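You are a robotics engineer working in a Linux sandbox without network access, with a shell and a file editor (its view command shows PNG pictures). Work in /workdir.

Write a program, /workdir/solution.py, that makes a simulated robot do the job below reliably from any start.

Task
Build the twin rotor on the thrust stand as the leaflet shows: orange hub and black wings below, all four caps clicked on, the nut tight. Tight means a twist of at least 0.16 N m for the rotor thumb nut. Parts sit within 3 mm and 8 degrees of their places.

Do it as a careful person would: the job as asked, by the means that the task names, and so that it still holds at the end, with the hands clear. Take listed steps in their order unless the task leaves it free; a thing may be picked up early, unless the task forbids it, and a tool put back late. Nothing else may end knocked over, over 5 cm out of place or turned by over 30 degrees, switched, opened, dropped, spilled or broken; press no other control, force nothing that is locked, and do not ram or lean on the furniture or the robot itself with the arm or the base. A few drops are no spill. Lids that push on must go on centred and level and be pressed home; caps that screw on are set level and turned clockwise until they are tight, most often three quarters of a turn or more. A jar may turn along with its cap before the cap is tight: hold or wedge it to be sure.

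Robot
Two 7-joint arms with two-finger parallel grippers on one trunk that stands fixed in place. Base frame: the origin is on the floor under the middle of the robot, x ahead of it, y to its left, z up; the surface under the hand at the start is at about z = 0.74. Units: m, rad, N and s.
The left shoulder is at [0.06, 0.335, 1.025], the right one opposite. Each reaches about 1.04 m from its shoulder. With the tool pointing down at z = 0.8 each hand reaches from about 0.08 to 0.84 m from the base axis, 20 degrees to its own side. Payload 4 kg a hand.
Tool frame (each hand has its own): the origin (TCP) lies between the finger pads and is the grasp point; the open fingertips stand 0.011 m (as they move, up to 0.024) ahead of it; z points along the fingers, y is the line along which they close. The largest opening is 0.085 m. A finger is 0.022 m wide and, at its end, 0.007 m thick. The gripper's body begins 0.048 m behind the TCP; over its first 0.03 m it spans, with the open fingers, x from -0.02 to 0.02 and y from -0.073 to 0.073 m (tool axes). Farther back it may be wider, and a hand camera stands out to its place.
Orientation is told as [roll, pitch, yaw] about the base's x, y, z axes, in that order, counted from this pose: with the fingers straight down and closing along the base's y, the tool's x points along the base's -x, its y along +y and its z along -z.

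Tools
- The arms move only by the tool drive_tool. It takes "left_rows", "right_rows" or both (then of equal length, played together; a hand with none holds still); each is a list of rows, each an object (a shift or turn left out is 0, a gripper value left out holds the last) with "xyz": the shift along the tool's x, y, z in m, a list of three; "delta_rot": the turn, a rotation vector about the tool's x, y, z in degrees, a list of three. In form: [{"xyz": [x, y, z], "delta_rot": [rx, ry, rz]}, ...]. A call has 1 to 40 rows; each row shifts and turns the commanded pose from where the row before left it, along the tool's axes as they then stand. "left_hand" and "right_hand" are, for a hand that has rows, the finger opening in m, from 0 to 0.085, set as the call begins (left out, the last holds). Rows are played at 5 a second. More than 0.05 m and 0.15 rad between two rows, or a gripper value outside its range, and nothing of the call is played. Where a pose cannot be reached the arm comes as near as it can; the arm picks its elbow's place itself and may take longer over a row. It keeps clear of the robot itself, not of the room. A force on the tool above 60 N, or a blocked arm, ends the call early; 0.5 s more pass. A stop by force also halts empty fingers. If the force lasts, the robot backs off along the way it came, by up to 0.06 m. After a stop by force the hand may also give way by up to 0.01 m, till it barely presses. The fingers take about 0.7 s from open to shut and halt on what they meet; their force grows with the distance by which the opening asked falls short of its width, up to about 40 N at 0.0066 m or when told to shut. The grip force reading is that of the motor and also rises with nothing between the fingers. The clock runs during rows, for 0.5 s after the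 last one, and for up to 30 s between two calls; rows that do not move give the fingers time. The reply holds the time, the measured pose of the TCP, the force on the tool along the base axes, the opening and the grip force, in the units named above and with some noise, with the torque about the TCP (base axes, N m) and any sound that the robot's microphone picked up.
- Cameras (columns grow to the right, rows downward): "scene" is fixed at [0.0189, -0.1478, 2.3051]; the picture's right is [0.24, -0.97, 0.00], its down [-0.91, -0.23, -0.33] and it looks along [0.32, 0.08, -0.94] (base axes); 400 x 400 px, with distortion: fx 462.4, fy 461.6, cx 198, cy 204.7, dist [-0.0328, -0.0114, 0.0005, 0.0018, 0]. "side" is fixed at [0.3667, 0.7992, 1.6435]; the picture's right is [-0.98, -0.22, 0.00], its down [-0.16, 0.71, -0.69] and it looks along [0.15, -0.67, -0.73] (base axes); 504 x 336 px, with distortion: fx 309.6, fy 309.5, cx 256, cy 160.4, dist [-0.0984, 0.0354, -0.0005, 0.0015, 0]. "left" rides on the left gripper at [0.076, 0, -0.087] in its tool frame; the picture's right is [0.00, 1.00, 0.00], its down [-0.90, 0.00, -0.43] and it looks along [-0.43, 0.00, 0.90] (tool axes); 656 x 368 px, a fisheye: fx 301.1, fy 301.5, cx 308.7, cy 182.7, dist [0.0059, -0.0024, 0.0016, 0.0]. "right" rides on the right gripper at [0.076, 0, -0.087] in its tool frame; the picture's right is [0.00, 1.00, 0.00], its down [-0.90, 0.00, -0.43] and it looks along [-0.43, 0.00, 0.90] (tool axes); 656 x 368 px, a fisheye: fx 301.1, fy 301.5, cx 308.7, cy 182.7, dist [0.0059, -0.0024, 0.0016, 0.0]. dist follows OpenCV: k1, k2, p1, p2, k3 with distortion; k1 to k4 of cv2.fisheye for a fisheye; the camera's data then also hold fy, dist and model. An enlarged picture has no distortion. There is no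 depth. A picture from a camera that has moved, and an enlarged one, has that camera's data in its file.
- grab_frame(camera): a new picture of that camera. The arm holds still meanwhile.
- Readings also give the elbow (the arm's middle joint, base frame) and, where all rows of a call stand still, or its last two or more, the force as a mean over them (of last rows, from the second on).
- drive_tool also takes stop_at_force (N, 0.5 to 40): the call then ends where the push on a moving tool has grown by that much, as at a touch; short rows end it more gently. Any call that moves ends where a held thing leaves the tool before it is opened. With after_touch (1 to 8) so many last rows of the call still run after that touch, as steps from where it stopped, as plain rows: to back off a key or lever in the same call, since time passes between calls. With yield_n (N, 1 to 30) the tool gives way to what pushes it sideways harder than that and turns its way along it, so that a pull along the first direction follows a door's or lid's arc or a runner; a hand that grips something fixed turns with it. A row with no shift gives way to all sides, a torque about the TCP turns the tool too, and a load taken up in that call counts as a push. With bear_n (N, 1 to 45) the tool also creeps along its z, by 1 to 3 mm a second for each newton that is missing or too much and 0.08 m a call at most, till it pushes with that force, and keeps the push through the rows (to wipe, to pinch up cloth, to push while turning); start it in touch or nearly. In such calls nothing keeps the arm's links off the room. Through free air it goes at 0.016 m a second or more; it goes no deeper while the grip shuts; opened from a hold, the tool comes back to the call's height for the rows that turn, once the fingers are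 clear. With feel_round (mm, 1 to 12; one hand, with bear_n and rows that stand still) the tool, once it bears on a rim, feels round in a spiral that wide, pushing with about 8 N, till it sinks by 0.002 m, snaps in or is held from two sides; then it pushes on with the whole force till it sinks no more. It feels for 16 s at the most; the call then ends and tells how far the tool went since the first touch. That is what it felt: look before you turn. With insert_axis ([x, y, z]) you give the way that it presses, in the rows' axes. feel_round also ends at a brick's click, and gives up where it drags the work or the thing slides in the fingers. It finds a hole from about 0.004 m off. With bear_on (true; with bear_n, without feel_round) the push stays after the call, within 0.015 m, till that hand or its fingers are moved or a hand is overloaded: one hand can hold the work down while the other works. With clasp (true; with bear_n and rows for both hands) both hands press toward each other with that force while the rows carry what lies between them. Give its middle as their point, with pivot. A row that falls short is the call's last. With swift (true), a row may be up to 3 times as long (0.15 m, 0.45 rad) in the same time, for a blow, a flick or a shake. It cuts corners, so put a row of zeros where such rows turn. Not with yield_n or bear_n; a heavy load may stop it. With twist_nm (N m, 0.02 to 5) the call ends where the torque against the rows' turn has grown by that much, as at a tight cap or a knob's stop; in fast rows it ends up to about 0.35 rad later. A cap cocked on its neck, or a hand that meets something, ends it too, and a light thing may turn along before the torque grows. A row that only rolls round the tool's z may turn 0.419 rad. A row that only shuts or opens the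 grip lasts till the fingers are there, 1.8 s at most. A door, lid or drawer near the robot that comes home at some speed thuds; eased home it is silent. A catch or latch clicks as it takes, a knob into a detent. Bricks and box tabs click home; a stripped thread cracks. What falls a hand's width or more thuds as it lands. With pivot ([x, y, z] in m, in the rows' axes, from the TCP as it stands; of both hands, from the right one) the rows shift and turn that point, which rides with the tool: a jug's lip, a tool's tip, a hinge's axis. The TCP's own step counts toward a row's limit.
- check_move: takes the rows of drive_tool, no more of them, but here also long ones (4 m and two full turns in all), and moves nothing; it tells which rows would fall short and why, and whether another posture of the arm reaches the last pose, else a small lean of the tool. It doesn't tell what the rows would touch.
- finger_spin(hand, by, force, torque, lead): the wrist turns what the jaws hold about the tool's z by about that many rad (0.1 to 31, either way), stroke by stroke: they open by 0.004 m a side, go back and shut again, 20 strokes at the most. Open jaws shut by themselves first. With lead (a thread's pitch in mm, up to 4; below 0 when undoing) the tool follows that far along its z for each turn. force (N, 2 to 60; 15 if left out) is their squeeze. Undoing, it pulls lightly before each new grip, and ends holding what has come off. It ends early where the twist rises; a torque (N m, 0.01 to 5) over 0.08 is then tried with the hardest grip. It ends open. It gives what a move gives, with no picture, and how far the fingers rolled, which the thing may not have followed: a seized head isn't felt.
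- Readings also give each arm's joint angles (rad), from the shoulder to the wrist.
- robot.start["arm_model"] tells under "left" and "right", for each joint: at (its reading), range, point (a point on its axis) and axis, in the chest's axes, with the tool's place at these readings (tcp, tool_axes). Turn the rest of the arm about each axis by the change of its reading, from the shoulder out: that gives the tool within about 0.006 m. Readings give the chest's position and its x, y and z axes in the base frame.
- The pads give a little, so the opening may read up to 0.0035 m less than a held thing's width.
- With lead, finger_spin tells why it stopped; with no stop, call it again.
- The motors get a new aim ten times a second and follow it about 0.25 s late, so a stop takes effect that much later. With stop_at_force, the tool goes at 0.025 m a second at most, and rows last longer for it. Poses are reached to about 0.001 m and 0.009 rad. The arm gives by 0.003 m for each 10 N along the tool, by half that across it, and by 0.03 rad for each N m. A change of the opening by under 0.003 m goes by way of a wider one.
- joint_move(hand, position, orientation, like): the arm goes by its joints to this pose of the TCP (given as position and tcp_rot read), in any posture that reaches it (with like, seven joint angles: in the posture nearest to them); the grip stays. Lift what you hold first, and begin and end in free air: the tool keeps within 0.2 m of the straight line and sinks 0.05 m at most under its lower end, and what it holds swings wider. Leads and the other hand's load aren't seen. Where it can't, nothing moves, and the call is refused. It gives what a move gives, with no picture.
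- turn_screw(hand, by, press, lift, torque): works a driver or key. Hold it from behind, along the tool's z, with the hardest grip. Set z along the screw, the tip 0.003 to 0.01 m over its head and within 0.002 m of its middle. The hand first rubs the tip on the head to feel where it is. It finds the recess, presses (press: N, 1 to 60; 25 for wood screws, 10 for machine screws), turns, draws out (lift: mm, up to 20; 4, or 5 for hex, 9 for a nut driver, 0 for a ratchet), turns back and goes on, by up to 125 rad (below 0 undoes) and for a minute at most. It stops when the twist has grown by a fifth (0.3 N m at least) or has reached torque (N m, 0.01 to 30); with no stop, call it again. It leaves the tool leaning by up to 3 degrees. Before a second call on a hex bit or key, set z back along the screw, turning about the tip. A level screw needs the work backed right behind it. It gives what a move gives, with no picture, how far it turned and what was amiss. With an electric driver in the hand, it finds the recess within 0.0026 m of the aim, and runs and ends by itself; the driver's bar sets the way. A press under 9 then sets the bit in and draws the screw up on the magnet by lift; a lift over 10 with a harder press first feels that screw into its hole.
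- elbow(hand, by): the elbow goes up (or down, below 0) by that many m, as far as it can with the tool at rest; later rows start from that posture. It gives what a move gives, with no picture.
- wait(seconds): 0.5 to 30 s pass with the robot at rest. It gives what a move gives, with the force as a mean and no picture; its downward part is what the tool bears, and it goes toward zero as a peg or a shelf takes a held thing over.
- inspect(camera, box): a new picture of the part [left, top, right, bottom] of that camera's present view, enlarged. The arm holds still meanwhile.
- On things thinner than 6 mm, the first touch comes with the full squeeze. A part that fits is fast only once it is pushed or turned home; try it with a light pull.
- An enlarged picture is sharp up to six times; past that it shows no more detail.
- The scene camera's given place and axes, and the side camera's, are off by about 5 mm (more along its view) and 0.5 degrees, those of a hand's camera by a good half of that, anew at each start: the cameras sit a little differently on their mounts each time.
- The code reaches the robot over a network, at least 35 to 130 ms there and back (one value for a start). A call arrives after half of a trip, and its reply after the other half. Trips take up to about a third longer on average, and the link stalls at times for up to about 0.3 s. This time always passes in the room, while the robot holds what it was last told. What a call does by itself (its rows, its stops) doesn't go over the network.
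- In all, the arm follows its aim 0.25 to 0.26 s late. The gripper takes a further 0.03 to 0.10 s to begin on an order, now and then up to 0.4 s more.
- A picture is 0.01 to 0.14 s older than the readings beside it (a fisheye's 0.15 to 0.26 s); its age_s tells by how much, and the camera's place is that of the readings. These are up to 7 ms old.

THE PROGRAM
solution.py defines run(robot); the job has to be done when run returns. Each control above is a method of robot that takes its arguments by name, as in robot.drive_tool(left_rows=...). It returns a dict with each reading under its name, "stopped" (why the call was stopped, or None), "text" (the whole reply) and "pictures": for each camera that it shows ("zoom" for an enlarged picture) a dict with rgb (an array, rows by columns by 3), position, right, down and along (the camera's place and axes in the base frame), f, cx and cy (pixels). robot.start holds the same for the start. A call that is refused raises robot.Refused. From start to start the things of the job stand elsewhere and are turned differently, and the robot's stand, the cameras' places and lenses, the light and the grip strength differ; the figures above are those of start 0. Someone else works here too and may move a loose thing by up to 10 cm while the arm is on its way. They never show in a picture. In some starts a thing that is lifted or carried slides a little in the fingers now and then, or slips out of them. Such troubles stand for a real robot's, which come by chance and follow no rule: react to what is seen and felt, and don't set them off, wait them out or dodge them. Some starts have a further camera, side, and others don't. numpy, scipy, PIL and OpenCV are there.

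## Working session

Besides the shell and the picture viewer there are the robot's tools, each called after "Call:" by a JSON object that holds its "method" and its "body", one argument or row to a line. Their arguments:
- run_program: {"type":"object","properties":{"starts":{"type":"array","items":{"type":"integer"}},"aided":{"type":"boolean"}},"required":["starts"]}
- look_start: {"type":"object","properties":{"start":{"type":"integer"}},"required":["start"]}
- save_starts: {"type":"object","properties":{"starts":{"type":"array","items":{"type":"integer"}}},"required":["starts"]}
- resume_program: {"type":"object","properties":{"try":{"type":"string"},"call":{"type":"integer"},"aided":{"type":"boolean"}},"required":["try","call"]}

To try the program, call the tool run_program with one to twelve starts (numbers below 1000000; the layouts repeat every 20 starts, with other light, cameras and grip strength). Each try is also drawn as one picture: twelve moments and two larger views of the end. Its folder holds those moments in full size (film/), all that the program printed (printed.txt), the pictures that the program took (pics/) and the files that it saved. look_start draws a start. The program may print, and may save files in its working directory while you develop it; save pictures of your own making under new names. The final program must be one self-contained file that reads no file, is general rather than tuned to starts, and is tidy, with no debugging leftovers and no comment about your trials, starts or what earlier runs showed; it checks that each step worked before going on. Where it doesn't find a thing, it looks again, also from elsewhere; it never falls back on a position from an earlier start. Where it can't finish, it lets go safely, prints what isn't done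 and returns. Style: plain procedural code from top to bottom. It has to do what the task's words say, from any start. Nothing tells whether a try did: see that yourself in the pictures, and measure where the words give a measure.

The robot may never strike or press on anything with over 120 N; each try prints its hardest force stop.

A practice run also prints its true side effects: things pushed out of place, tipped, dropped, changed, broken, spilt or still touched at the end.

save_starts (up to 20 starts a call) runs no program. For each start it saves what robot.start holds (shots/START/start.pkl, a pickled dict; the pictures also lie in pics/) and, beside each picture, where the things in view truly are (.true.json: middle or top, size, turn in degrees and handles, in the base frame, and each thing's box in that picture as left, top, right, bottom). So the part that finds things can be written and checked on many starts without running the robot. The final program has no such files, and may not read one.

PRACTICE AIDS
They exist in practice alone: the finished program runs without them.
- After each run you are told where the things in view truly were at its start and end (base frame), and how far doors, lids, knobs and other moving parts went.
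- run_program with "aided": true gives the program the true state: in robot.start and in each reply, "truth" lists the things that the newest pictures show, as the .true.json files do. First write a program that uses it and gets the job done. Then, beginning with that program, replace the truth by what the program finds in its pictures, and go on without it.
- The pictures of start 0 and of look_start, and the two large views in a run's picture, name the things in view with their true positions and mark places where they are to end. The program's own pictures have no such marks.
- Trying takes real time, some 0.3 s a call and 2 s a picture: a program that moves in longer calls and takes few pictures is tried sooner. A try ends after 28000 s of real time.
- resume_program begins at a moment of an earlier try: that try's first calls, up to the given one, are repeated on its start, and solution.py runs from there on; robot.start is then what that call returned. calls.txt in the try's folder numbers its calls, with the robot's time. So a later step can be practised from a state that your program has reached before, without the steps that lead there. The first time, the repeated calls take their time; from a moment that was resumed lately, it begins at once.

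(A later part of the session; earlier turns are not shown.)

Call:
{"method": "run_program", "body": {
  "starts": [2,3,5,10,12,15,16,18]
}}

```text
start 2: the program ran to its end; ended at 1397 s after 485 calls; force stops 0; side effects: none; picture: runs/016_start2/film.png
truly, at the start (base frame, m): ring motor middle [0.454, 0.211, 0.75], turned 144.0 degrees; orange rotor hub middle [0.43, 0.473, 0.757], turned 133.0 degrees; black rotor wing middle [0.711, 0.148, 0.744], turned -34.0 degrees; black rotor wing middle [0.763, 0.36, 0.744], turned 79.0 degrees; spacer sleeve middle [0.4, 0.287, 0.75], turned 64.0 degrees; ring motor middle [0.66, -0.077, 0.75], turned 95.0 degrees; blue rotor hub middle [0.788, -0.216, 0.757], turned 101.0 degrees; white rotor wing middle [0.418, -0.256, 0.744], turned -89.0 degrees; white rotor wing middle [0.451, 0.047, 0.744], turned 24.0 degrees; solar panel middle [0.812, -0.099, 0.748], turned -157.0 degrees; pin cap middle [0.601, 0.406, 0.747], turned 15.0 degrees; pin cap middle [0.468, 0.351, 0.747], turned 61.0 degrees; pin cap middle [0.475, -0.392, 0.747], turned 0.0 degrees; pin cap middle [0.587, -0.145, 0.747], turned 55.0 degrees; rotor thumb nut middle [0.511, -0.293, 0.748], turned 108.0 degrees; wing rest middle [0.635, -0.255, 0.745], turned -90.0 degrees
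truly, at the end (base frame, m): ring motor middle [0.605, 0.02, 0.864], turned 140.0 degrees; orange rotor hub middle [0.605, 0.02, 0.817], turned 95.0 degrees; black rotor wing middle [0.597, 0.121, 0.811], turned 95.0 degrees; black rotor wing middle [0.615, -0.08, 0.811], turned -84.0 degrees; spacer sleeve middle [0.605, 0.02, 0.844], turned 80.0 degrees; ring motor middle [0.605, 0.02, 0.79], turned 95.0 degrees; blue rotor hub middle [0.605, 0.02, 0.891], turned -179.0 degrees; white rotor wing middle [0.705, 0.022, 0.885], turned 1.0 degrees; white rotor wing middle [0.504, 0.017, 0.885], turned -178.0 degrees; solar panel middle [0.605, 0.02, 0.916], turned 180.0 degrees; pin cap middle [0.635, 0.02, 0.899], turned 16.0 degrees; pin cap middle [0.602, 0.05, 0.825], turned 68.0 degrees; pin cap middle [0.608, -0.01, 0.825], turned -1.0 degrees; pin cap middle [0.575, 0.019, 0.899], turned 45.0 degrees; rotor thumb nut middle [0.605, 0.02, 0.933], turned 108.0 degrees
nut: the arm fell short
nut: no way to it is found
nut: no way to it is found
nut: no way to it is found
Not done: nut
steps 14 sim 1397 s, real 2685 s, 131 pictures

start 3: the program ran to its end; ended at 1112 s after 353 calls; force stops 0; side effects: none; picture: runs/016_start3/film.png
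truly, at the start (base frame, m): ring motor middle [0.347, 0.134, 0.75], turned 104.0 degrees; orange rotor hub middle [0.457, 0.247, 0.757], turned 88.0 degrees; black rotor wing middle [0.604, 0.284, 0.751], turned 121.0 degrees; black rotor wing middle [0.464, 0.493, 0.744], turned 159.0 degrees; spacer sleeve middle [0.457, 0.011, 0.75], turned -14.0 degrees; ring motor middle [0.48, 0.134, 0.75], turned 80.0 degrees; blue rotor hub middle [0.432, -0.32, 0.757], turned -30.0 degrees; white rotor wing middle [0.714, -0.052, 0.744], turned 98.0 degrees; white rotor wing middle [0.755, -0.296, 0.744], turned -134.0 degrees; solar panel middle [0.63, -0.114, 0.748], turned 1.0 degrees; pin cap middle [0.729, 0.092, 0.747], turned -137.0 degrees; pin cap middle [0.685, 0.406, 0.747], turned 92.0 degrees; pin cap middle [0.486, 0.056, 0.747], turned -86.0 degrees; pin cap middle [0.425, -0.2, 0.747], turned 90.0 degrees; rotor thumb nut middle [0.354, -0.214, 0.748], turned 30.0 degrees
truly, at the end (base frame, m): ring motor middle [0.555, 0.02, 0.864], turned 103.0 degrees; orange rotor hub middle [0.555, 0.02, 0.817], turned 89.0 degrees; black rotor wing middle [0.557, 0.12, 0.811], turned 89.0 degrees; black rotor wing middle [0.555, -0.081, 0.811], turned -89.0 degrees; spacer sleeve middle [0.555, 0.02, 0.844], turned 0.0 degrees; ring motor middle [0.555, 0.02, 0.79], turned 80.0 degrees; blue rotor hub middle [0.555, 0.02, 0.891], turned 1.0 degrees; white rotor wing middle [0.656, 0.02, 0.885], turned -1.0 degrees; white rotor wing middle [0.455, 0.019, 0.885], turned -179.0 degrees; solar panel middle [0.555, 0.02, 0.916], turned 0.0 degrees; pin cap middle [0.554, -0.01, 0.825], turned -139.0 degrees; pin cap middle [0.525, 0.02, 0.899], turned 92.0 degrees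; pin cap middle [0.555, 0.05, 0.825], turned -42.0 degrees; pin cap middle [0.585, 0.021, 0.899], turned 90.0 degrees; rotor thumb nut middle [0.555, 0.02, 0.933], turned 30.0 degrees
steps 15 sim 1112 s, real 2187 s, 72 pictures

start 5: the program ran to its end; ended at 2048 s after 750 calls; force stops 0; side effects: none; picture: runs/016_start5/film.png
truly, at the start (base frame, m): ring motor middle [0.556, -0.087, 0.75], turned 90.0 degrees; orange rotor hub middle [0.495, 0.395, 0.757], turned -1.0 degrees; black rotor wing middle [0.7, 0.028, 0.744], turned -90.0 degrees; black rotor wing middle [0.635, 0.437, 0.744], turned 42.0 degrees; spacer sleeve middle [0.625, -0.101, 0.75], turned 26.0 degrees; ring motor middle [0.401, 0.039, 0.75], turned 76.0 degrees; blue rotor hub middle [0.771, -0.087, 0.757], turned 81.0 degrees; white rotor wing middle [0.547, -0.276, 0.747], turned 152.0 degrees; white rotor wing middle [0.628, -0.448, 0.744], turned -141.0 degrees; solar panel middle [0.805, 0.035, 0.748], turned 73.0 degrees; pin cap middle [0.402, 0.197, 0.747], turned 24.0 degrees; pin cap middle [0.601, 0.143, 0.747], turned 123.0 degrees; pin cap middle [0.421, -0.25, 0.747], turned 115.0 degrees; pin cap middle [0.476, -0.409, 0.747], turned -163.0 degrees; rotor thumb nut middle [0.485, 0.066, 0.748], turned -40.0 degrees; wing rest middle [0.539, -0.244, 0.745], turned -125.0 degrees
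truly, at the end (base frame, m): ring motor middle [0.605, 0.02, 0.79], turned 90.0 degrees; orange rotor hub middle [0.559, 0.28, 0.753], turned -94.0 degrees; black rotor wing middle [0.7, 0.028, 0.744], turned -90.0 degrees; black rotor wing middle [0.635, 0.437, 0.744], turned 42.0 degrees; spacer sleeve middle [0.625, -0.101, 0.75], turned 26.0 degrees; ring motor middle [0.401, 0.039, 0.75], turned 76.0 degrees; blue rotor hub middle [0.771, -0.087, 0.757], turned 81.0 degrees; white rotor wing middle [0.547, -0.276, 0.747], turned 152.0 degrees; white rotor wing middle [0.628, -0.448, 0.744], turned -141.0 degrees; solar panel middle [0.805, 0.035, 0.748], turned 73.0 degrees; pin cap middle [0.402, 0.197, 0.747], turned 24.0 degrees; pin cap middle [0.601, 0.143, 0.747], turned 123.0 degrees; pin cap middle [0.421, -0.25, 0.747], turned 115.0 degrees; pin cap middle [0.476, -0.409, 0.747], turned -163.0 degrees; rotor thumb nut middle [0.485, 0.066, 0.748], turned -40.0 degrees
orange hub: stopped in row 16 (left hand): the held thing left the tool
orange hub: it isn't where it was
orange hub: it isn't where it was
orange hub: it isn't where it was
orange hub: it isn't where it was
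orange hub: it isn't where it was
orange hub: it isn't where it was
orange hub: it isn't where it was
orange hub: it isn't where it was
orange hub: it isn't where it was
orange hub: it isn't where it was
orange hub: it isn't where it was
orange hub: no way to it is found
orange hub: it isn't where it was
Not done: orange hub, black wing, black wing, cap, cap, spacer, motor, blue hub, white wing, white wing, cap, cap, panel, nut
steps 1 sim 2048 s, real 4204 s, 296 pictures

start 10: the program ran to its end; ended at 1857 s after 678 calls; force stops 0; side effects: none; picture: runs/016_start10/film.png
truly, at the start (base frame, m): ring motor middle [0.433, 0.381, 0.75], turned -65.0 degrees; orange rotor hub middle [0.562, 0.183, 0.757], turned 150.0 degrees; black rotor wing middle [0.449, 0.498, 0.744], turned 179.0 degrees; black rotor wing middle [0.411, 0.252, 0.744], turned 106.0 degrees; spacer sleeve middle [0.606, -0.09, 0.75], turned -10.0 degrees; ring motor middle [0.505, -0.068, 0.75], turned -128.0 degrees; blue rotor hub middle [0.739, -0.131, 0.757], turned 44.0 degrees; white rotor wing middle [0.498, -0.426, 0.744], turned -84.0 degrees; white rotor wing middle [0.399, 0.008, 0.744], turned 106.0 degrees; solar panel middle [0.702, -0.034, 0.748], turned -2.0 degrees; pin cap middle [0.705, 0.233, 0.747], turned 120.0 degrees; pin cap middle [0.714, 0.374, 0.747], turned -79.0 degrees; pin cap middle [0.563, -0.388, 0.747], turned -92.0 degrees; pin cap middle [0.68, 0.063, 0.747], turned -162.0 degrees; rotor thumb nut middle [0.389, -0.288, 0.748], turned -43.0 degrees; wing rest middle [0.585, -0.205, 0.745], turned -90.0 degrees
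truly, at the end (base frame, m): ring motor middle [0.555, 0.07, 0.864], turned -61.0 degrees; orange rotor hub middle [0.555, 0.07, 0.817], turned 90.0 degrees; black rotor wing middle [0.554, -0.03, 0.811], turned -91.0 degrees; black rotor wing middle [0.556, 0.171, 0.811], turned 89.0 degrees; spacer sleeve middle [0.555, 0.07, 0.844], turned -1.0 degrees; ring motor middle [0.555, 0.07, 0.79], turned -128.0 degrees; blue rotor hub middle [0.555, 0.07, 0.891], turned 0.0 degrees; white rotor wing middle [0.655, 0.073, 0.885], turned 2.0 degrees; white rotor wing middle [0.454, 0.071, 0.885], turned 179.0 degrees; solar panel middle [0.555, 0.07, 0.916], turned 0.0 degrees; pin cap middle [0.525, 0.07, 0.899], turned 122.0 degrees; pin cap middle [0.585, 0.071, 0.899], turned -78.0 degrees; pin cap middle [0.555, 0.04, 0.825], turned -77.0 degrees; pin cap middle [0.554, 0.1, 0.825], turned -174.0 degrees; rotor thumb nut middle [0.555, 0.07, 0.933], turned -32.0 degrees; wing rest middle [0.585, 0.345, 0.745], turned 90.0 degrees
black wing: stopped in row 10 (left hand): the held thing left the tool
black wing: it has slid too far in the fingers
black wing: stopped in row 10 (left hand): the held thing left the tool
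nut: the arm fell short
nut: no way to it is found
nut: no way to it is found
nut: no way to it is found
Not done: nut
steps 14 sim 1857 s, real 3682 s, 206 pictures

start 12: the program ran to its end; ended at 1531 s after 535 calls; force stops 0; side effects: none; picture: runs/016_start12/film.png
truly, at the start (base frame, m): ring motor middle [0.666, 0.031, 0.75], turned 48.0 degrees; orange rotor hub middle [0.464, 0.235, 0.757], turned 41.0 degrees; black rotor wing middle [0.493, 0.378, 0.746], turned 118.0 degrees; black rotor wing middle [0.373, 0.331, 0.744], turned 87.0 degrees; spacer sleeve middle [0.486, 0.124, 0.75], turned 110.0 degrees; ring motor middle [0.518, -0.063, 0.75], turned -82.0 degrees; blue rotor hub middle [0.729, -0.079, 0.757], turned 5.0 degrees; white rotor wing middle [0.581, -0.182, 0.749], turned -63.0 degrees; white rotor wing middle [0.594, -0.413, 0.744], turned -105.0 degrees; solar panel middle [0.417, 0.04, 0.748], turned 175.0 degrees; pin cap middle [0.64, 0.46, 0.747], turned 128.0 degrees; pin cap middle [0.382, 0.2, 0.747], turned -109.0 degrees; pin cap middle [0.746, -0.13, 0.747], turned 125.0 degrees; pin cap middle [0.449, -0.348, 0.747], turned 131.0 degrees; rotor thumb nut middle [0.637, 0.156, 0.748], turned -30.0 degrees
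truly, at the end (base frame, m): ring motor middle [0.555, 0.07, 0.79], turned 47.0 degrees; orange rotor hub middle [0.555, 0.07, 0.817], turned 90.0 degrees; black rotor wing middle [0.556, 0.17, 0.811], turned 89.0 degrees; black rotor wing middle [0.554, -0.031, 0.811], turned -91.0 degrees; spacer sleeve middle [0.555, 0.07, 0.844], turned 93.0 degrees; ring motor middle [0.555, 0.07, 0.864], turned -82.0 degrees; blue rotor hub middle [0.555, 0.07, 0.891], turned 2.0 degrees; white rotor wing middle [0.454, 0.067, 0.885], turned -178.0 degrees; white rotor wing middle [0.655, 0.075, 0.885], turned 3.0 degrees; solar panel middle [0.555, 0.07, 0.916], turned -180.0 degrees; pin cap middle [0.555, 0.1, 0.825], turned 49.0 degrees; pin cap middle [0.555, 0.04, 0.825], turned -110.0 degrees; pin cap middle [0.525, 0.069, 0.899], turned 125.0 degrees; pin cap middle [0.585, 0.071, 0.899], turned 132.0 degrees; rotor thumb nut middle [0.555, 0.07, 0.933], turned -44.0 degrees; wing rest middle [0.585, 0.345, 0.745], turned 90.0 degrees
black wing: it isn't where it was
black wing: it isn't where it was
spacer: it isn't where it was
steps 15 sim 1531 s, real 2958 s, 122 pictures

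start 15: the program ran to its end; ended at 1296 s after 524 calls; force stops 0; side effects: none; picture: runs/016_start15/film.png
truly, at the start (base frame, m): ring motor middle [0.761, 0.287, 0.75], turned 44.0 degrees; orange rotor hub middle [0.76, 0.06, 0.757], turned -113.0 degrees; black rotor wing middle [0.496, 0.17, 0.744], turned 85.0 degrees; black rotor wing middle [0.438, 0.476, 0.744], turned 132.0 degrees; spacer sleeve middle [0.529, 0.061, 0.75], turned 91.0 degrees; ring motor middle [0.678, -0.108, 0.75], turned -65.0 degrees; blue rotor hub middle [0.572, -0.097, 0.757], turned 138.0 degrees; white rotor wing middle [0.472, -0.23, 0.744], turned 158.0 degrees; white rotor wing middle [0.679, -0.482, 0.744], turned -41.0 degrees; solar panel middle [0.854, 0.027, 0.748], turned -75.0 degrees; pin cap middle [0.785, 0.228, 0.747], turned 172.0 degrees; pin cap middle [0.469, 0.307, 0.747], turned 102.0 degrees; pin cap middle [0.774, -0.218, 0.747], turned -140.0 degrees; pin cap middle [0.453, 0.017, 0.747], turned -2.0 degrees; rotor thumb nut middle [0.462, -0.032, 0.748], turned 162.0 degrees
truly, at the end (base frame, m): ring motor middle [0.605, 0.02, 0.864], turned 51.0 degrees; orange rotor hub middle [0.605, 0.02, 0.817], turned -90.0 degrees; black rotor wing middle [0.606, -0.08, 0.811], turned -89.0 degrees; black rotor wing middle [0.605, 0.121, 0.811], turned 90.0 degrees; spacer sleeve middle [0.605, 0.02, 0.844], turned 153.0 degrees; ring motor middle [0.605, 0.02, 0.79], turned -65.0 degrees; blue rotor hub middle [0.605, 0.02, 0.891], turned -136.0 degrees; white rotor wing middle [0.533, -0.05, 0.883], turned -135.0 degrees; white rotor wing middle [0.69, 0.002, 0.751], turned 22.0 degrees; solar panel middle [0.631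, 0.491, 0.748], turned -90.0 degrees; pin cap middle [0.785, 0.228, 0.747], turned 172.0 degrees; pin cap middle [0.605, 0.05, 0.825], turned 102.0 degrees; pin cap middle [0.774, -0.218, 0.747], turned -140.0 degrees; pin cap middle [0.605, -0.01, 0.825], turned -10.0 degrees; rotor thumb nut middle [0.389, 0.23, 0.748], turned 162.0 degrees
motor: stopped in row 9 (left hand): the held thing left the tool
white wing: it doesn't show in its place
white wing: it doesn't show in its place
white wing: no way to it is found
white wing: no way to it is found
white wing: no way to it is found
Not done: white wing, cap, cap, panel, nut
steps 10 sim 1296 s, real 2633 s, 150 pictures

start 16: the program ran to its end; ended at 1586 s after 559 calls; force stops 0; side effects: none; picture: runs/016_start16/film.png
truly, at the start (base frame, m): ring motor middle [0.584, 0.235, 0.75], turned -150.0 degrees; orange rotor hub middle [0.432, 0.278, 0.757], turned -86.0 degrees; black rotor wing middle [0.52, 0.415, 0.744], turned 86.0 degrees; black rotor wing middle [0.734, 0.507, 0.744], turned 82.0 degrees; spacer sleeve middle [0.532, -0.012, 0.75], turned 150.0 degrees; ring motor middle [0.67, 0.253, 0.75], turned -87.0 degrees; blue rotor hub middle [0.484, -0.131, 0.757], turned 94.0 degrees; white rotor wing middle [0.682, 0.053, 0.744], turned -114.0 degrees; white rotor wing middle [0.541, -0.341, 0.744], turned 174.0 degrees; solar panel middle [0.82, -0.019, 0.748], turned -138.0 degrees; pin cap middle [0.497, 0.541, 0.747], turned 4.0 degrees; pin cap middle [0.52, 0.149, 0.747], turned 180.0 degrees; pin cap middle [0.555, -0.255, 0.747], turned -115.0 degrees; pin cap middle [0.731, -0.098, 0.747], turned 15.0 degrees; rotor thumb nut middle [0.825,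 -0.142, 0.748], turned 82.0 degrees; wing rest middle [0.635, -0.155, 0.745], turned -90.0 degrees
truly, at the end (base frame, m): ring motor middle [0.605, 0.12, 0.79], turned -151.0 degrees; orange rotor hub middle [0.605, 0.12, 0.817], turned -91.0 degrees; black rotor wing middle [0.604, 0.019, 0.811], turned -90.0 degrees; black rotor wing middle [0.606, 0.22, 0.811], turned 89.0 degrees; spacer sleeve middle [0.605, 0.12, 0.844], turned 157.0 degrees; ring motor middle [0.605, 0.12, 0.864], turned -109.0 degrees; blue rotor hub middle [0.605, 0.12, 0.891], turned 180.0 degrees; white rotor wing middle [0.705, 0.119, 0.885], turned -1.0 degrees; white rotor wing middle [0.504, 0.122, 0.885], turned 178.0 degrees; solar panel middle [0.605, 0.12, 0.916], turned -180.0 degrees; pin cap middle [0.605, 0.15, 0.825], turned -26.0 degrees; pin cap middle [0.605, 0.09, 0.825], turned -96.0 degrees; pin cap middle [0.635, 0.12, 0.899], turned -20.0 degrees; rotor thumb nut middle [0.605, 0.12, 0.933], turned 82.0 degrees; wing rest middle [0.635, 0.395, 0.745], turned 90.0 degrees
black wing: stopped in row 8 (left hand): the held thing left the tool
black wing: stopped in row 14 (left hand): the held thing left the tool
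black wing: no way to it is found
motor: stopped in row 9 (left hand): the held thing left the tool
motor: stopped in row 16 (right hand): the held thing left the tool
cap: stopped in row 12 (right hand): the held thing left the tool
steps 15 sim 1586 s, real 3037 s, 142 pictures

start 18: the program ran to its end; ended at 1117 s after 355 calls; force stops 0; side effects: none; picture: runs/016_start18/film.png
truly, at the start (base frame, m): ring motor middle [0.634, 0.083, 0.75], turned -116.0 degrees; orange rotor hub middle [0.387, 0.104, 0.757], turned -158.0 degrees; black rotor wing middle [0.629, -0.044, 0.744], turned -15.0 degrees; black rotor wing middle [0.609, 0.454, 0.75], turned -38.0 degrees; spacer sleeve middle [0.559, 0.263, 0.75], turned 115.0 degrees; ring motor middle [0.365, -0.374, 0.75], turned -160.0 degrees; blue rotor hub middle [0.479, -0.208, 0.757], turned 95.0 degrees; white rotor wing middle [0.701, -0.279, 0.744], turned 15.0 degrees; white rotor wing middle [0.445, -0.038, 0.744], turned -33.0 degrees; solar panel middle [0.788, -0.147, 0.748], turned 48.0 degrees; pin cap middle [0.679, 0.024, 0.747], turned 72.0 degrees; pin cap middle [0.366, 0.179, 0.747], turned -52.0 degrees; pin cap middle [0.524, -0.375, 0.747], turned 119.0 degrees; pin cap middle [0.572, -0.37, 0.747], turned -13.0 degrees; rotor thumb nut middle [0.504, 0.192, 0.748], turned 6.0 degrees; wing rest middle [0.585, -0.205, 0.745], turned -90.0 degrees
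truly, at the end (base frame, m): ring motor middle [0.555, 0.07, 0.864], turned -114.0 degrees; orange rotor hub middle [0.555, 0.07, 0.817], turned -89.0 degrees; black rotor wing middle [0.554, -0.03, 0.811], turned -91.0 degrees; black rotor wing middle [0.555, 0.17, 0.811], turned 90.0 degrees; spacer sleeve middle [0.555, 0.07, 0.844], turned 116.0 degrees; ring motor middle [0.555, 0.07, 0.79], turned -164.0 degrees; blue rotor hub middle [0.555, 0.07, 0.891], turned -180.0 degrees; white rotor wing middle [0.656, 0.072, 0.885], turned 2.0 degrees; white rotor wing middle [0.454, 0.069, 0.885], turned -180.0 degrees; solar panel middle [0.555, 0.07, 0.916], turned 0.0 degrees; pin cap middle [0.555, 0.1, 0.825], turned 55.0 degrees; pin cap middle [0.555, 0.04, 0.825], turned -54.0 degrees; pin cap middle [0.585, 0.07, 0.899], turned 119.0 degrees; pin cap middle [0.525, 0.07, 0.899], turned -13.0 degrees; rotor thumb nut middle [0.555, 0.07, 0.933], turned 37.0 degrees; wing rest middle [0.583, 0.391, 0.745], turned 99.0 degrees
steps 15 sim 1117 s, real 2058 s, 74 pictures
```

```bash
cd /workdir; ls; wc -l src/* hooks.py; ls runs | tail -20
```

```text
__pycache__
ba.py
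ba2.py
base.py
calR0.npy
chk.py
cov.py
dbg.py
det.py
dev.py
devutil.py
dims.py
geo.py
held.py
hooks.py
k.py
kin.py
lf.py
lf2.py
lf3.py
m.py
mk.sh
mkworlds.py
mont.png
mont.py
mont2.png
o1.txt
off.py
old
pics
prof
rep.py
runs
shots
slidetest.py
solution.py
src
st.py
start0
t1.py
t2.py
tr.py
w.py
w2.py
worlds.pkl
   91 src/a_head.py
  164 src/b_shapes.py
  120 src/c_arms.py
  135 src/d_fit.py
  215 src/e_find.py
  212 src/f_reach.py
   83 src/g_calibrate.py
  266 src/h_plan.py
   84 src/i_stock.py
  426 src/j_work.py
   59 hooks.py
 1855 total
011_start13
011_start6
012_start0
012_start1
012_start19
012_start6
013_start0
014_start0
015_start0
015_start1
015_start19
015_start6
016_start10
016_start12
016_start15
016_start16
016_start18
016_start2
016_start3
016_start5
```

```bash
cd /workdir; cat src/a_head.py src/b_shapes.py src/c_arms.py
```

```text
"""Builds the twin rotor on the thrust stand, in the order of the leaflet.

The hand cameras survey the table and are calibrated on the stand's four screws. Each part is
then located by fitting its edges, gripped, measured again in the fingers, lowered onto the
shaft or its pin under force control, and checked in a picture before the next one is taken.

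A pose is [x, y, z, roll, pitch, yaw]; a frame is a 4 x 4 matrix. A part's own frame has its
origin at the bottom of its bore. Units are m, rad and N.
"""
import cv2
import numpy as np
from scipy import ndimage
from scipy.optimize import least_squares
from scipy.spatial import Delaunay, KDTree
from scipy.spatial.transform import Rotation

MM = 0.001
DEG = np.pi / 180
HANDS = ("left", "right")
SIDE = {"left": 1, "right": -1}
TABLE = 0.74

world = {}
arms = {hand: {} for hand in HANDS}


# ---------------------------------------------------------------- frames

def wrap(angle, period=2 * np.pi):
    return (angle + period / 2) % period - period / 2


def unit(vectors):
    return vectors / (np.linalg.norm(vectors, axis=-1, keepdims=True) + 1e-12)


def frame(x=0.0, y=0.0, z=0.0, roll=0.0, pitch=0.0, yaw=0.0):
    """The frame of a pose; arrays give a stack of frames."""
    values = np.stack(np.broadcast_arrays(x, y, z, roll, pitch, yaw), -1).astype(float)
    result = np.zeros(values.shape[:-1] + (4, 4))
    turns = Rotation.from_euler("xyz", values[..., 3:].reshape(-1, 3)).as_matrix()
    result[..., :3, :3] = turns.reshape(values.shape[:-1] + (3, 3))
    result[..., :3, 3] = values[..., :3]
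    result[..., 3, 3] = 1
    return result


def inverse(place):
    return np.linalg.inv(place)


def carried(place, points):
    """Points given in a frame, expressed in that frame's parent."""
    return points @ np.swapaxes(place[..., :3, :3], -1, -2) + place[..., None, :3, 3]


def heading(place):
    return np.arctan2(place[..., 1, 0], place[..., 0, 0])


def lean(place):
    return np.arccos(np.clip(place[..., 2, 2], -1, 1))


def gap(first, second):
    """Horizontal distance between the origins of two frames."""
    return np.linalg.norm(first[..., :2, 3] - second[..., :2, 3], axis=-1)


FINGERS_DOWN = np.diag([-1.0, 1.0, -1.0, 1.0])


def tool_frame(pose):
    return frame(*np.moveaxis(np.asarray(pose, float), -1, 0)) @ FINGERS_DOWN


def tool_pose(place, yaw_near=0.0):
    """The pose of a tool frame, with the yaw wound to lie nearest to yaw_near."""
    turns = (place @ FINGERS_DOWN)[..., :3, :3]
    angles = Rotation.from_matrix(turns.reshape(-1, 3, 3)).as_euler("xyz")
    angles = angles.reshape(turns.shape[:-1])
    angles[..., 2] = yaw_near + wrap(angles[..., 2] - yaw_near)
    return np.concatenate([place[..., :3, 3], angles], -1)


def shifted(pose, dx=0.0, dy=0.0, dz=0.0):
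    result = np.array(pose, float)
    result[..., 0] += dx
    result[..., 1] += dy
    result[..., 2] += dz
    return result


# ---------------------------------------------------------------- shapes (given in mm)

def post(radius, bottom, top, x=0.0, y=0.0):
    return "post", np.array([x, y, radius, bottom, top]) * MM


def block(x0, x1, y0, y1, z0, z1):
    return "block", np.sort([[x0, y0, z0], [x1, y1, z1]], axis=0) * MM


def ring(radius, z, x=0.0, y=0.0):
    """Points and tangents along a level circle."""
    angles = np.linspace(0, 2 * np.pi, int(16 + 2.5 * radius), endpoint=False)
    cos, sin = np.cos(angles), np.sin(angles)
    points = np.c_[x + radius * cos, y + radius * sin, np.full(len(angles), z)] * MM
    return points, np.c_[-sin, cos, np.zeros(len(angles))]


def line(*corners):
    """Points and tangents along straight pieces from corner to corner."""
    corners = np.array(corners, float)
    points, tangents = [], []
    for start, end in zip(corners, corners[1:]):
        count = max(1, int(np.linalg.norm(end - start) / 2.2))
        points.append(start + np.outer((np.arange(count) + 0.5) / count, end - start))
        tangents.append(np.tile(unit(end - start), (count, 1)))
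    return np.vstack(points) * MM, np.vstack(tangents)


def block_edges(solid):
    (x0, y0, z0), (x1, y1, z1) = solid[1] / MM
    corners = [(x0, y0), (x1, y0), (x1, y1), (x0, y1)]
    rims = [line(*[(x, y, z) for x, y in corners + corners[:1]]) for z in (z0, z1)]
    return rims + [line((x, y, z0), (x, y, z1)) for x, y in corners]


def shape(solids, marks=(), plain=(), bulk=(), dome=np.inf):
    """Solids show their edges and hide others, marks are further edges, plain solids only hide.

    Bulk is further room that the thing takes up. Above the height dome it is rounded, so that
    its edges show on the far side only.
    """
    edges = list(marks)
    for solid in solids:
        if solid[0] == "block":
            edges += block_edges(solid)
        else:
            x, y, radius, bottom, top = solid[1] / MM
            edges += [ring(radius, bottom, x, y), ring(radius, top, x, y)]
    bulk = [*solids, *plain, *bulk]
    ends = np.vstack([size if kind == "block" else
                      [[*size[:2] - size[2], size[3]], [*size[:2] + size[2], size[4]]]
                      for kind, size in bulk])
    return {"solids": [*solids, *plain], "bulk": bulk, "dome": dome * MM,
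            "corners": np.stack(np.meshgrid(*zip(ends.min(0), ends.max(0))), -1).reshape(-1, 3),
            "posts": [size for kind, size in solids if kind == "post"],
            "points": np.vstack([edge[0] for edge in edges]),
            "tangents": np.vstack([edge[1] for edge in edges])}


PIN_RADIUS, PIN_TOP, HUB_FLOOR, ROOT_HEIGHT = 30 * MM, 28 * MM, 6 * MM, 12 * MM
BLADE = [(36, 9.4, 7, 1.0), (47, 14.5, 7.2, 2.5), (71, 16.7, 7, 2.5), (111, 14.2, 7, 1.5),
         (130, 12.3, 7, 1.25), (146.5, 9.8, 6.5, 0.75), (150.2, 4.5, 7, 0.5)]


def wing_shape(twist):
    """BLADE lists distance from the bore, half width, height and the rise of the leading edge."""
    left = [(x, half, z + twist * rise) for x, half, z, rise in BLADE]
    right = [(x, -half, z - twist * rise) for x, half, z, rise in BLADE]
    top = ROOT_HEIGHT / MM
    tip_border = line(left[4], (BLADE[4][0], 0, 8.5), right[4])
    return shape([block(-9, 34, -8, 8, 0, top)],
                 [ring(3.25, top), line(*left, *right[::-1]), tip_border],
                 plain=[block(34, 42, -8, 8, 6, 8), block(42, 128, -11, 11, 6.5, 7.5)],
                 bulk=[block(34, 42, -11, 11, 3, 11), block(42, 150, -16, 16, 4, 10)])


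def hub_shape():
    walls = [block(22 * a, 46 * a, 8.7 * b, 11.3 * b, 6, 14) for a in (-1, 1) for b in (-1, 1)]
    pins = [post(3, 6, 27, x) for x in (-30, 30)]
    return shape([post(11, 6, 33.7), block(-46, 46, -11.3, 11.3, 0, 6)] + walls + pins,
                 [ring(5.5, 34)])


def panel_shape():
    cells = [line((-38, -38, 3), (38, -38, 3), (38, 38, 3), (-38, 38, 3), (-38, -38, 3))]
    return shape([post(12, 3, 15.7), block(-40, 40, -40, 40, 0, 3)], [ring(5.5, 16)] + cells)


def leaflet_shape():
    """A board that leans back from its lower edge; steps stand in for its slope."""
    face = line((0, -212, 0), (0, 212, 0), (148, 212, 264), (148, -212, 264), (0, -212, 0))
    steps = np.linspace(0, 1, 9)[1:]
    return shape([], [face], [block(148 * k, 160, -212, 212, 0, 264 * k) for k in steps],
                 [block(148 * k - 24, 170, -220, 220, 0, 264 * k + 5) for k in steps])


SHAPES = {
    "motor": shape([post(22, 0.3, 19.7)],
                   [ring(5.5, 20), ring(9, 20), ring(19, 20), ring(22, 8), ring(22, 12)]),
    "spacer": shape([post(11, 0.5, 19.4)], [ring(6.3, 20), ring(10.4, 20)]),
    "cap": shape([post(7.85, 0.4, 13.5)], dome=13),
    "nut": shape([post(15.55, 3.8, 16)], [ring(4.7, 16)], [post(9, 0, 3.8)]),
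    "panel": panel_shape(),
    "orange hub": hub_shape(),
    "blue hub": hub_shape(),
    "black wing": wing_shape(-1),
    "white wing": wing_shape(1),
    "rest": shape([block(-70, 70, -55, 55, 0, 5)],
                  bulk=[block(57 * end, 63 * end, -55, 55, 0, 10) for end in (-1, 1)]),
    "leaflet": leaflet_shape(),
    "wall": shape([block(395, 500, -900, 900, 0, 900)]),
}

SCREWS = np.array([[x, y, 15.1] for x in (-44, 44) for y in (-64, 64)]) * MM
FLANGE, SHOULDER, SHAFT_TIP = 40 * MM, 184 * MM, 198.5 * MM
SHAPES["stand"] = shape(
    [block(-55, 55, -75, 75, 0, 12), block(-14, 14, -32, 32, 12, 34), post(20, 34, 40)],
    [ring(radius, 15.1, x, y) for x, y, _ in SCREWS / MM for radius in (2.2, 4.7)],
    [post(5, 40, SHAFT_TIP / MM)])


def tip_reach(opening):
    """How far the fingertips stand ahead of the tool's origin."""
    return np.sqrt(0.05715 ** 2 - (opening / 2 - 0.0051) ** 2) - 0.0325


def finger_solids(opening):
    tip, half = tip_reach(opening) / MM, opening / 2 / MM
    solids = []
    for side in (-1, 1):
        solids += [block(-11, 11, side * half, side * (half + 7), tip - 38, tip),
                   block(-11, 11, side * (half + 7), side * (half + 14), tip - 44, tip - 6),
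                   block(-15, 15, side * half, side * (half + 32), tip - 58, tip - 39),
                   block(-20, 20, side * min(half, 9), side * 68, -85, tip - 56)]
    return solids


HAND_SOLIDS = [block(-20, 20, -42, 42, -100, -48), post(38, -350, -98),
               block(-55, -30, -17, 17, -123, -82), block(62, 99, -15, 15, -118, -82),
               block(35, 65, -8, 8, -128, -100), block(30, 80, -48, 48, -176, -134)]


def hidden(solids, points, eye, swell):
    """Which points are out of the eye's sight behind the solids, grown all round by swell."""
    rays = eye - points
    rays[np.abs(rays) < 1e-9] = 1e-9
    result = np.zeros(len(points), bool)
    for kind, size in solids:
        if kind == "block":
            cuts = np.stack([size[0] - swell - points, size[1] + swell - points]) / rays
            enter, leave = cuts.min(0).max(1), cuts.max(0).min(1)
        else:
            offset, flat = points[:, :2] - size[:2], rays[:, :2]
            a, b = (flat ** 2).sum(1), (offset * flat).sum(1)
            root = np.sqrt(np.maximum(
                b * b - a * ((offset ** 2).sum(1) - (size[2] + swell) ** 2), 0))
            cuts = (np.array([[size[3] - swell], [size[4] + swell]]) - points[:, 2]) / rays[:, 2]
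            enter = np.maximum((-b - root) / a, cuts.min(0))
            leave = np.minimum((-b + root) / a, cuts.max(0))
        result |= np.maximum(enter, 0) < np.minimum(leave, 1)
    return result


# ---------------------------------------------------------------- moving and looking

MOUNT = frame(0.0764, 0, -0.087, 0, -25.49 * DEG, 0) @ frame(yaw=90 * DEG)


class Setback(Exception):
    """Something went otherwise than planned: the hand has to draw back and look again."""


def note(reply):
    """Keeps the readings of a reply."""
    for hand, arm in arms.items():
        arm.update(tool=tool_frame(np.r_[reply[hand + "_position"], reply[hand + "_tcp_rot"]]),
                   width=reply[hand + "_width"], force=np.array(reply[hand + "_ft_force"]),
                   joints=np.array(reply[hand + "_joint angles"]))
    return reply


def measured_pose(hand):
    return tool_pose(arms[hand]["tool"], arms[hand]["aim"][5])


def between(poses, step=0.047, turn=0.14):
    """Poses in small steps along straight pieces, from the first of the given ones to the last."""
    result = [poses[0]]
    for start, end in zip(poses, poses[1:]):
        change = end - start
        count = int(max(np.linalg.norm(change[:3]) / step, np.linalg.norm(change[3:]) / turn)) + 1
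        result += [start + change * (k + 1) / count for k in range(count)]
    return np.array(result)


def apart(poses, tool):
    """How far poses are from a tool frame; a turn counts as it moves a point 0.14 m away."""
    return np.linalg.norm((tool_frame(poses) - tool) * [0.1, 0.1, 0.1, 1], axis=(-1, -2))


def rows_along(start, poses):
    """Rows from a pose through others, rounded as the robot rounds them, and where they end."""
    rows, aim = [], tool_frame(start)
    for tool in tool_frame(poses):
        move = inverse(aim) @ tool
        shift = move[:3, 3].round(4)
        turn = Rotation.from_matrix(move[:3, :3]).as_rotvec(degrees=True).round(2)
        rows.append({"xyz": shift.tolist(), "delta_rot": turn.tolist()})
        move[:3, 3], move[:3, :3] = shift, Rotation.from_rotvec(turn, degrees=True).as_matrix()
        aim = aim @ move
    return rows, tool_pose(aim, poses[-1][5])


def drive(robot, hand, goals, rest=0, opening=None, step=0.047, **options):
    """Moves the tool through the goals and then holds it still for some rows.

    Rows count from the commanded pose, which is kept as the arm's aim.
    """
    arm = arms[hand]
    poses = between([arm["aim"], *goals], step)
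    poses = np.vstack([poses, np.tile(poses[-1], (rest, 1))])
    if opening is not None:
        options[hand + "_hand"] = float(np.clip(opening, 0, 0.085))
    for first in range(0, len(poses) - 1, 40):
        piece = poses[first:first + 41]
        rows, end = rows_along(arm["aim"], piece[1:])
        reply = note(robot.drive_tool(**{hand + "_rows": rows}, **options))
        arm["aim"] = end
        if reply["stopped"] or "out of reach" in reply["text"]:
            passed = between(piece, 0.3 * MM)
            arm["aim"] = passed[apart(passed, arm["tool"]).argmin()]
            if "as much as was asked" not in reply["text"]:
                arm["aim"] = measured_pose(hand)
            break
    return reply


def travel(robot, hand, goals, **options):
    """A move that has to arrive."""
    reply = drive(robot, hand, goals, **options)
    if reply["stopped"]:
        raise Setback(reply["stopped"].split(";")[0])
    if apart(goals[-1], arms[hand]["tool"]) > 0.015:
        raise Setback("the arm fell short")


def snap(robot, hand, point, radius):
    """An enlarged picture of a ball about a point, from where the hand rests.

    At rest the readings scatter about the commanded pose, so they also correct the aim a little.
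    """
    arms[hand]["aim"] += 0.2 * (measured_pose(hand) - arms[hand]["aim"])
    lens = arms[hand]["lens"]
    rows, columns = lens["rgb"].shape[:2]
    local = carried(inverse(arms[hand]["tool"] @ MOUNT), np.array([point]))[0]
    distance = np.linalg.norm(local)
    spot = (lens["cx"], lens["cy"]) + lens["f"] * np.arccos(local[2] / distance) * unit(local[:2])
    half = np.clip(lens["f"] * np.arctan(radius / distance), 30, 210) * np.ones(2)
    half[1] = min(half[1], rows / 2 - 1)
    spot = np.clip(spot, half, (columns, rows) - half)
    box = [int(value) for value in (*(spot - half), *(spot + half))]
    zoom = robot.inspect(camera=hand, box=box)["pictures"]["zoom"]
    picture = {"hand": hand, "image": zoom["rgb"], "f": zoom["f"],
               "centre": np.array([zoom["cx"], zoom["cy"]]),
               "axes": np.array([zoom["right"], zoom["down"], zoom["along"]]).T,
               "reading": arms[hand]["tool"], "width": arms[hand]["width"],
               "tones": np.sqrt(zoom["rgb"].astype(np.float32) / 255)}
    return placed_picture(picture, arms[hand]["calibration"])


def placed_picture(picture, calibration):
    """A picture with the frames of its camera and its tool.

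    The calibration holds the camera's offset on its mount (six values) and the turn of the
    axes that come with the pictures (three values).
    """
    tool = picture["reading"].copy()
    turned = Rotation.from_rotvec(calibration[6:]).as_matrix() @ picture["axes"]
    tool[:3, :3] = turned @ MOUNT[:3, :3].T
    return dict(picture, tool=tool, frame=tool @ MOUNT @ frame(*calibration[:6]),
                screens=[(finger_solids(picture["width"]) + HAND_SOLIDS[:1], tool)])
```

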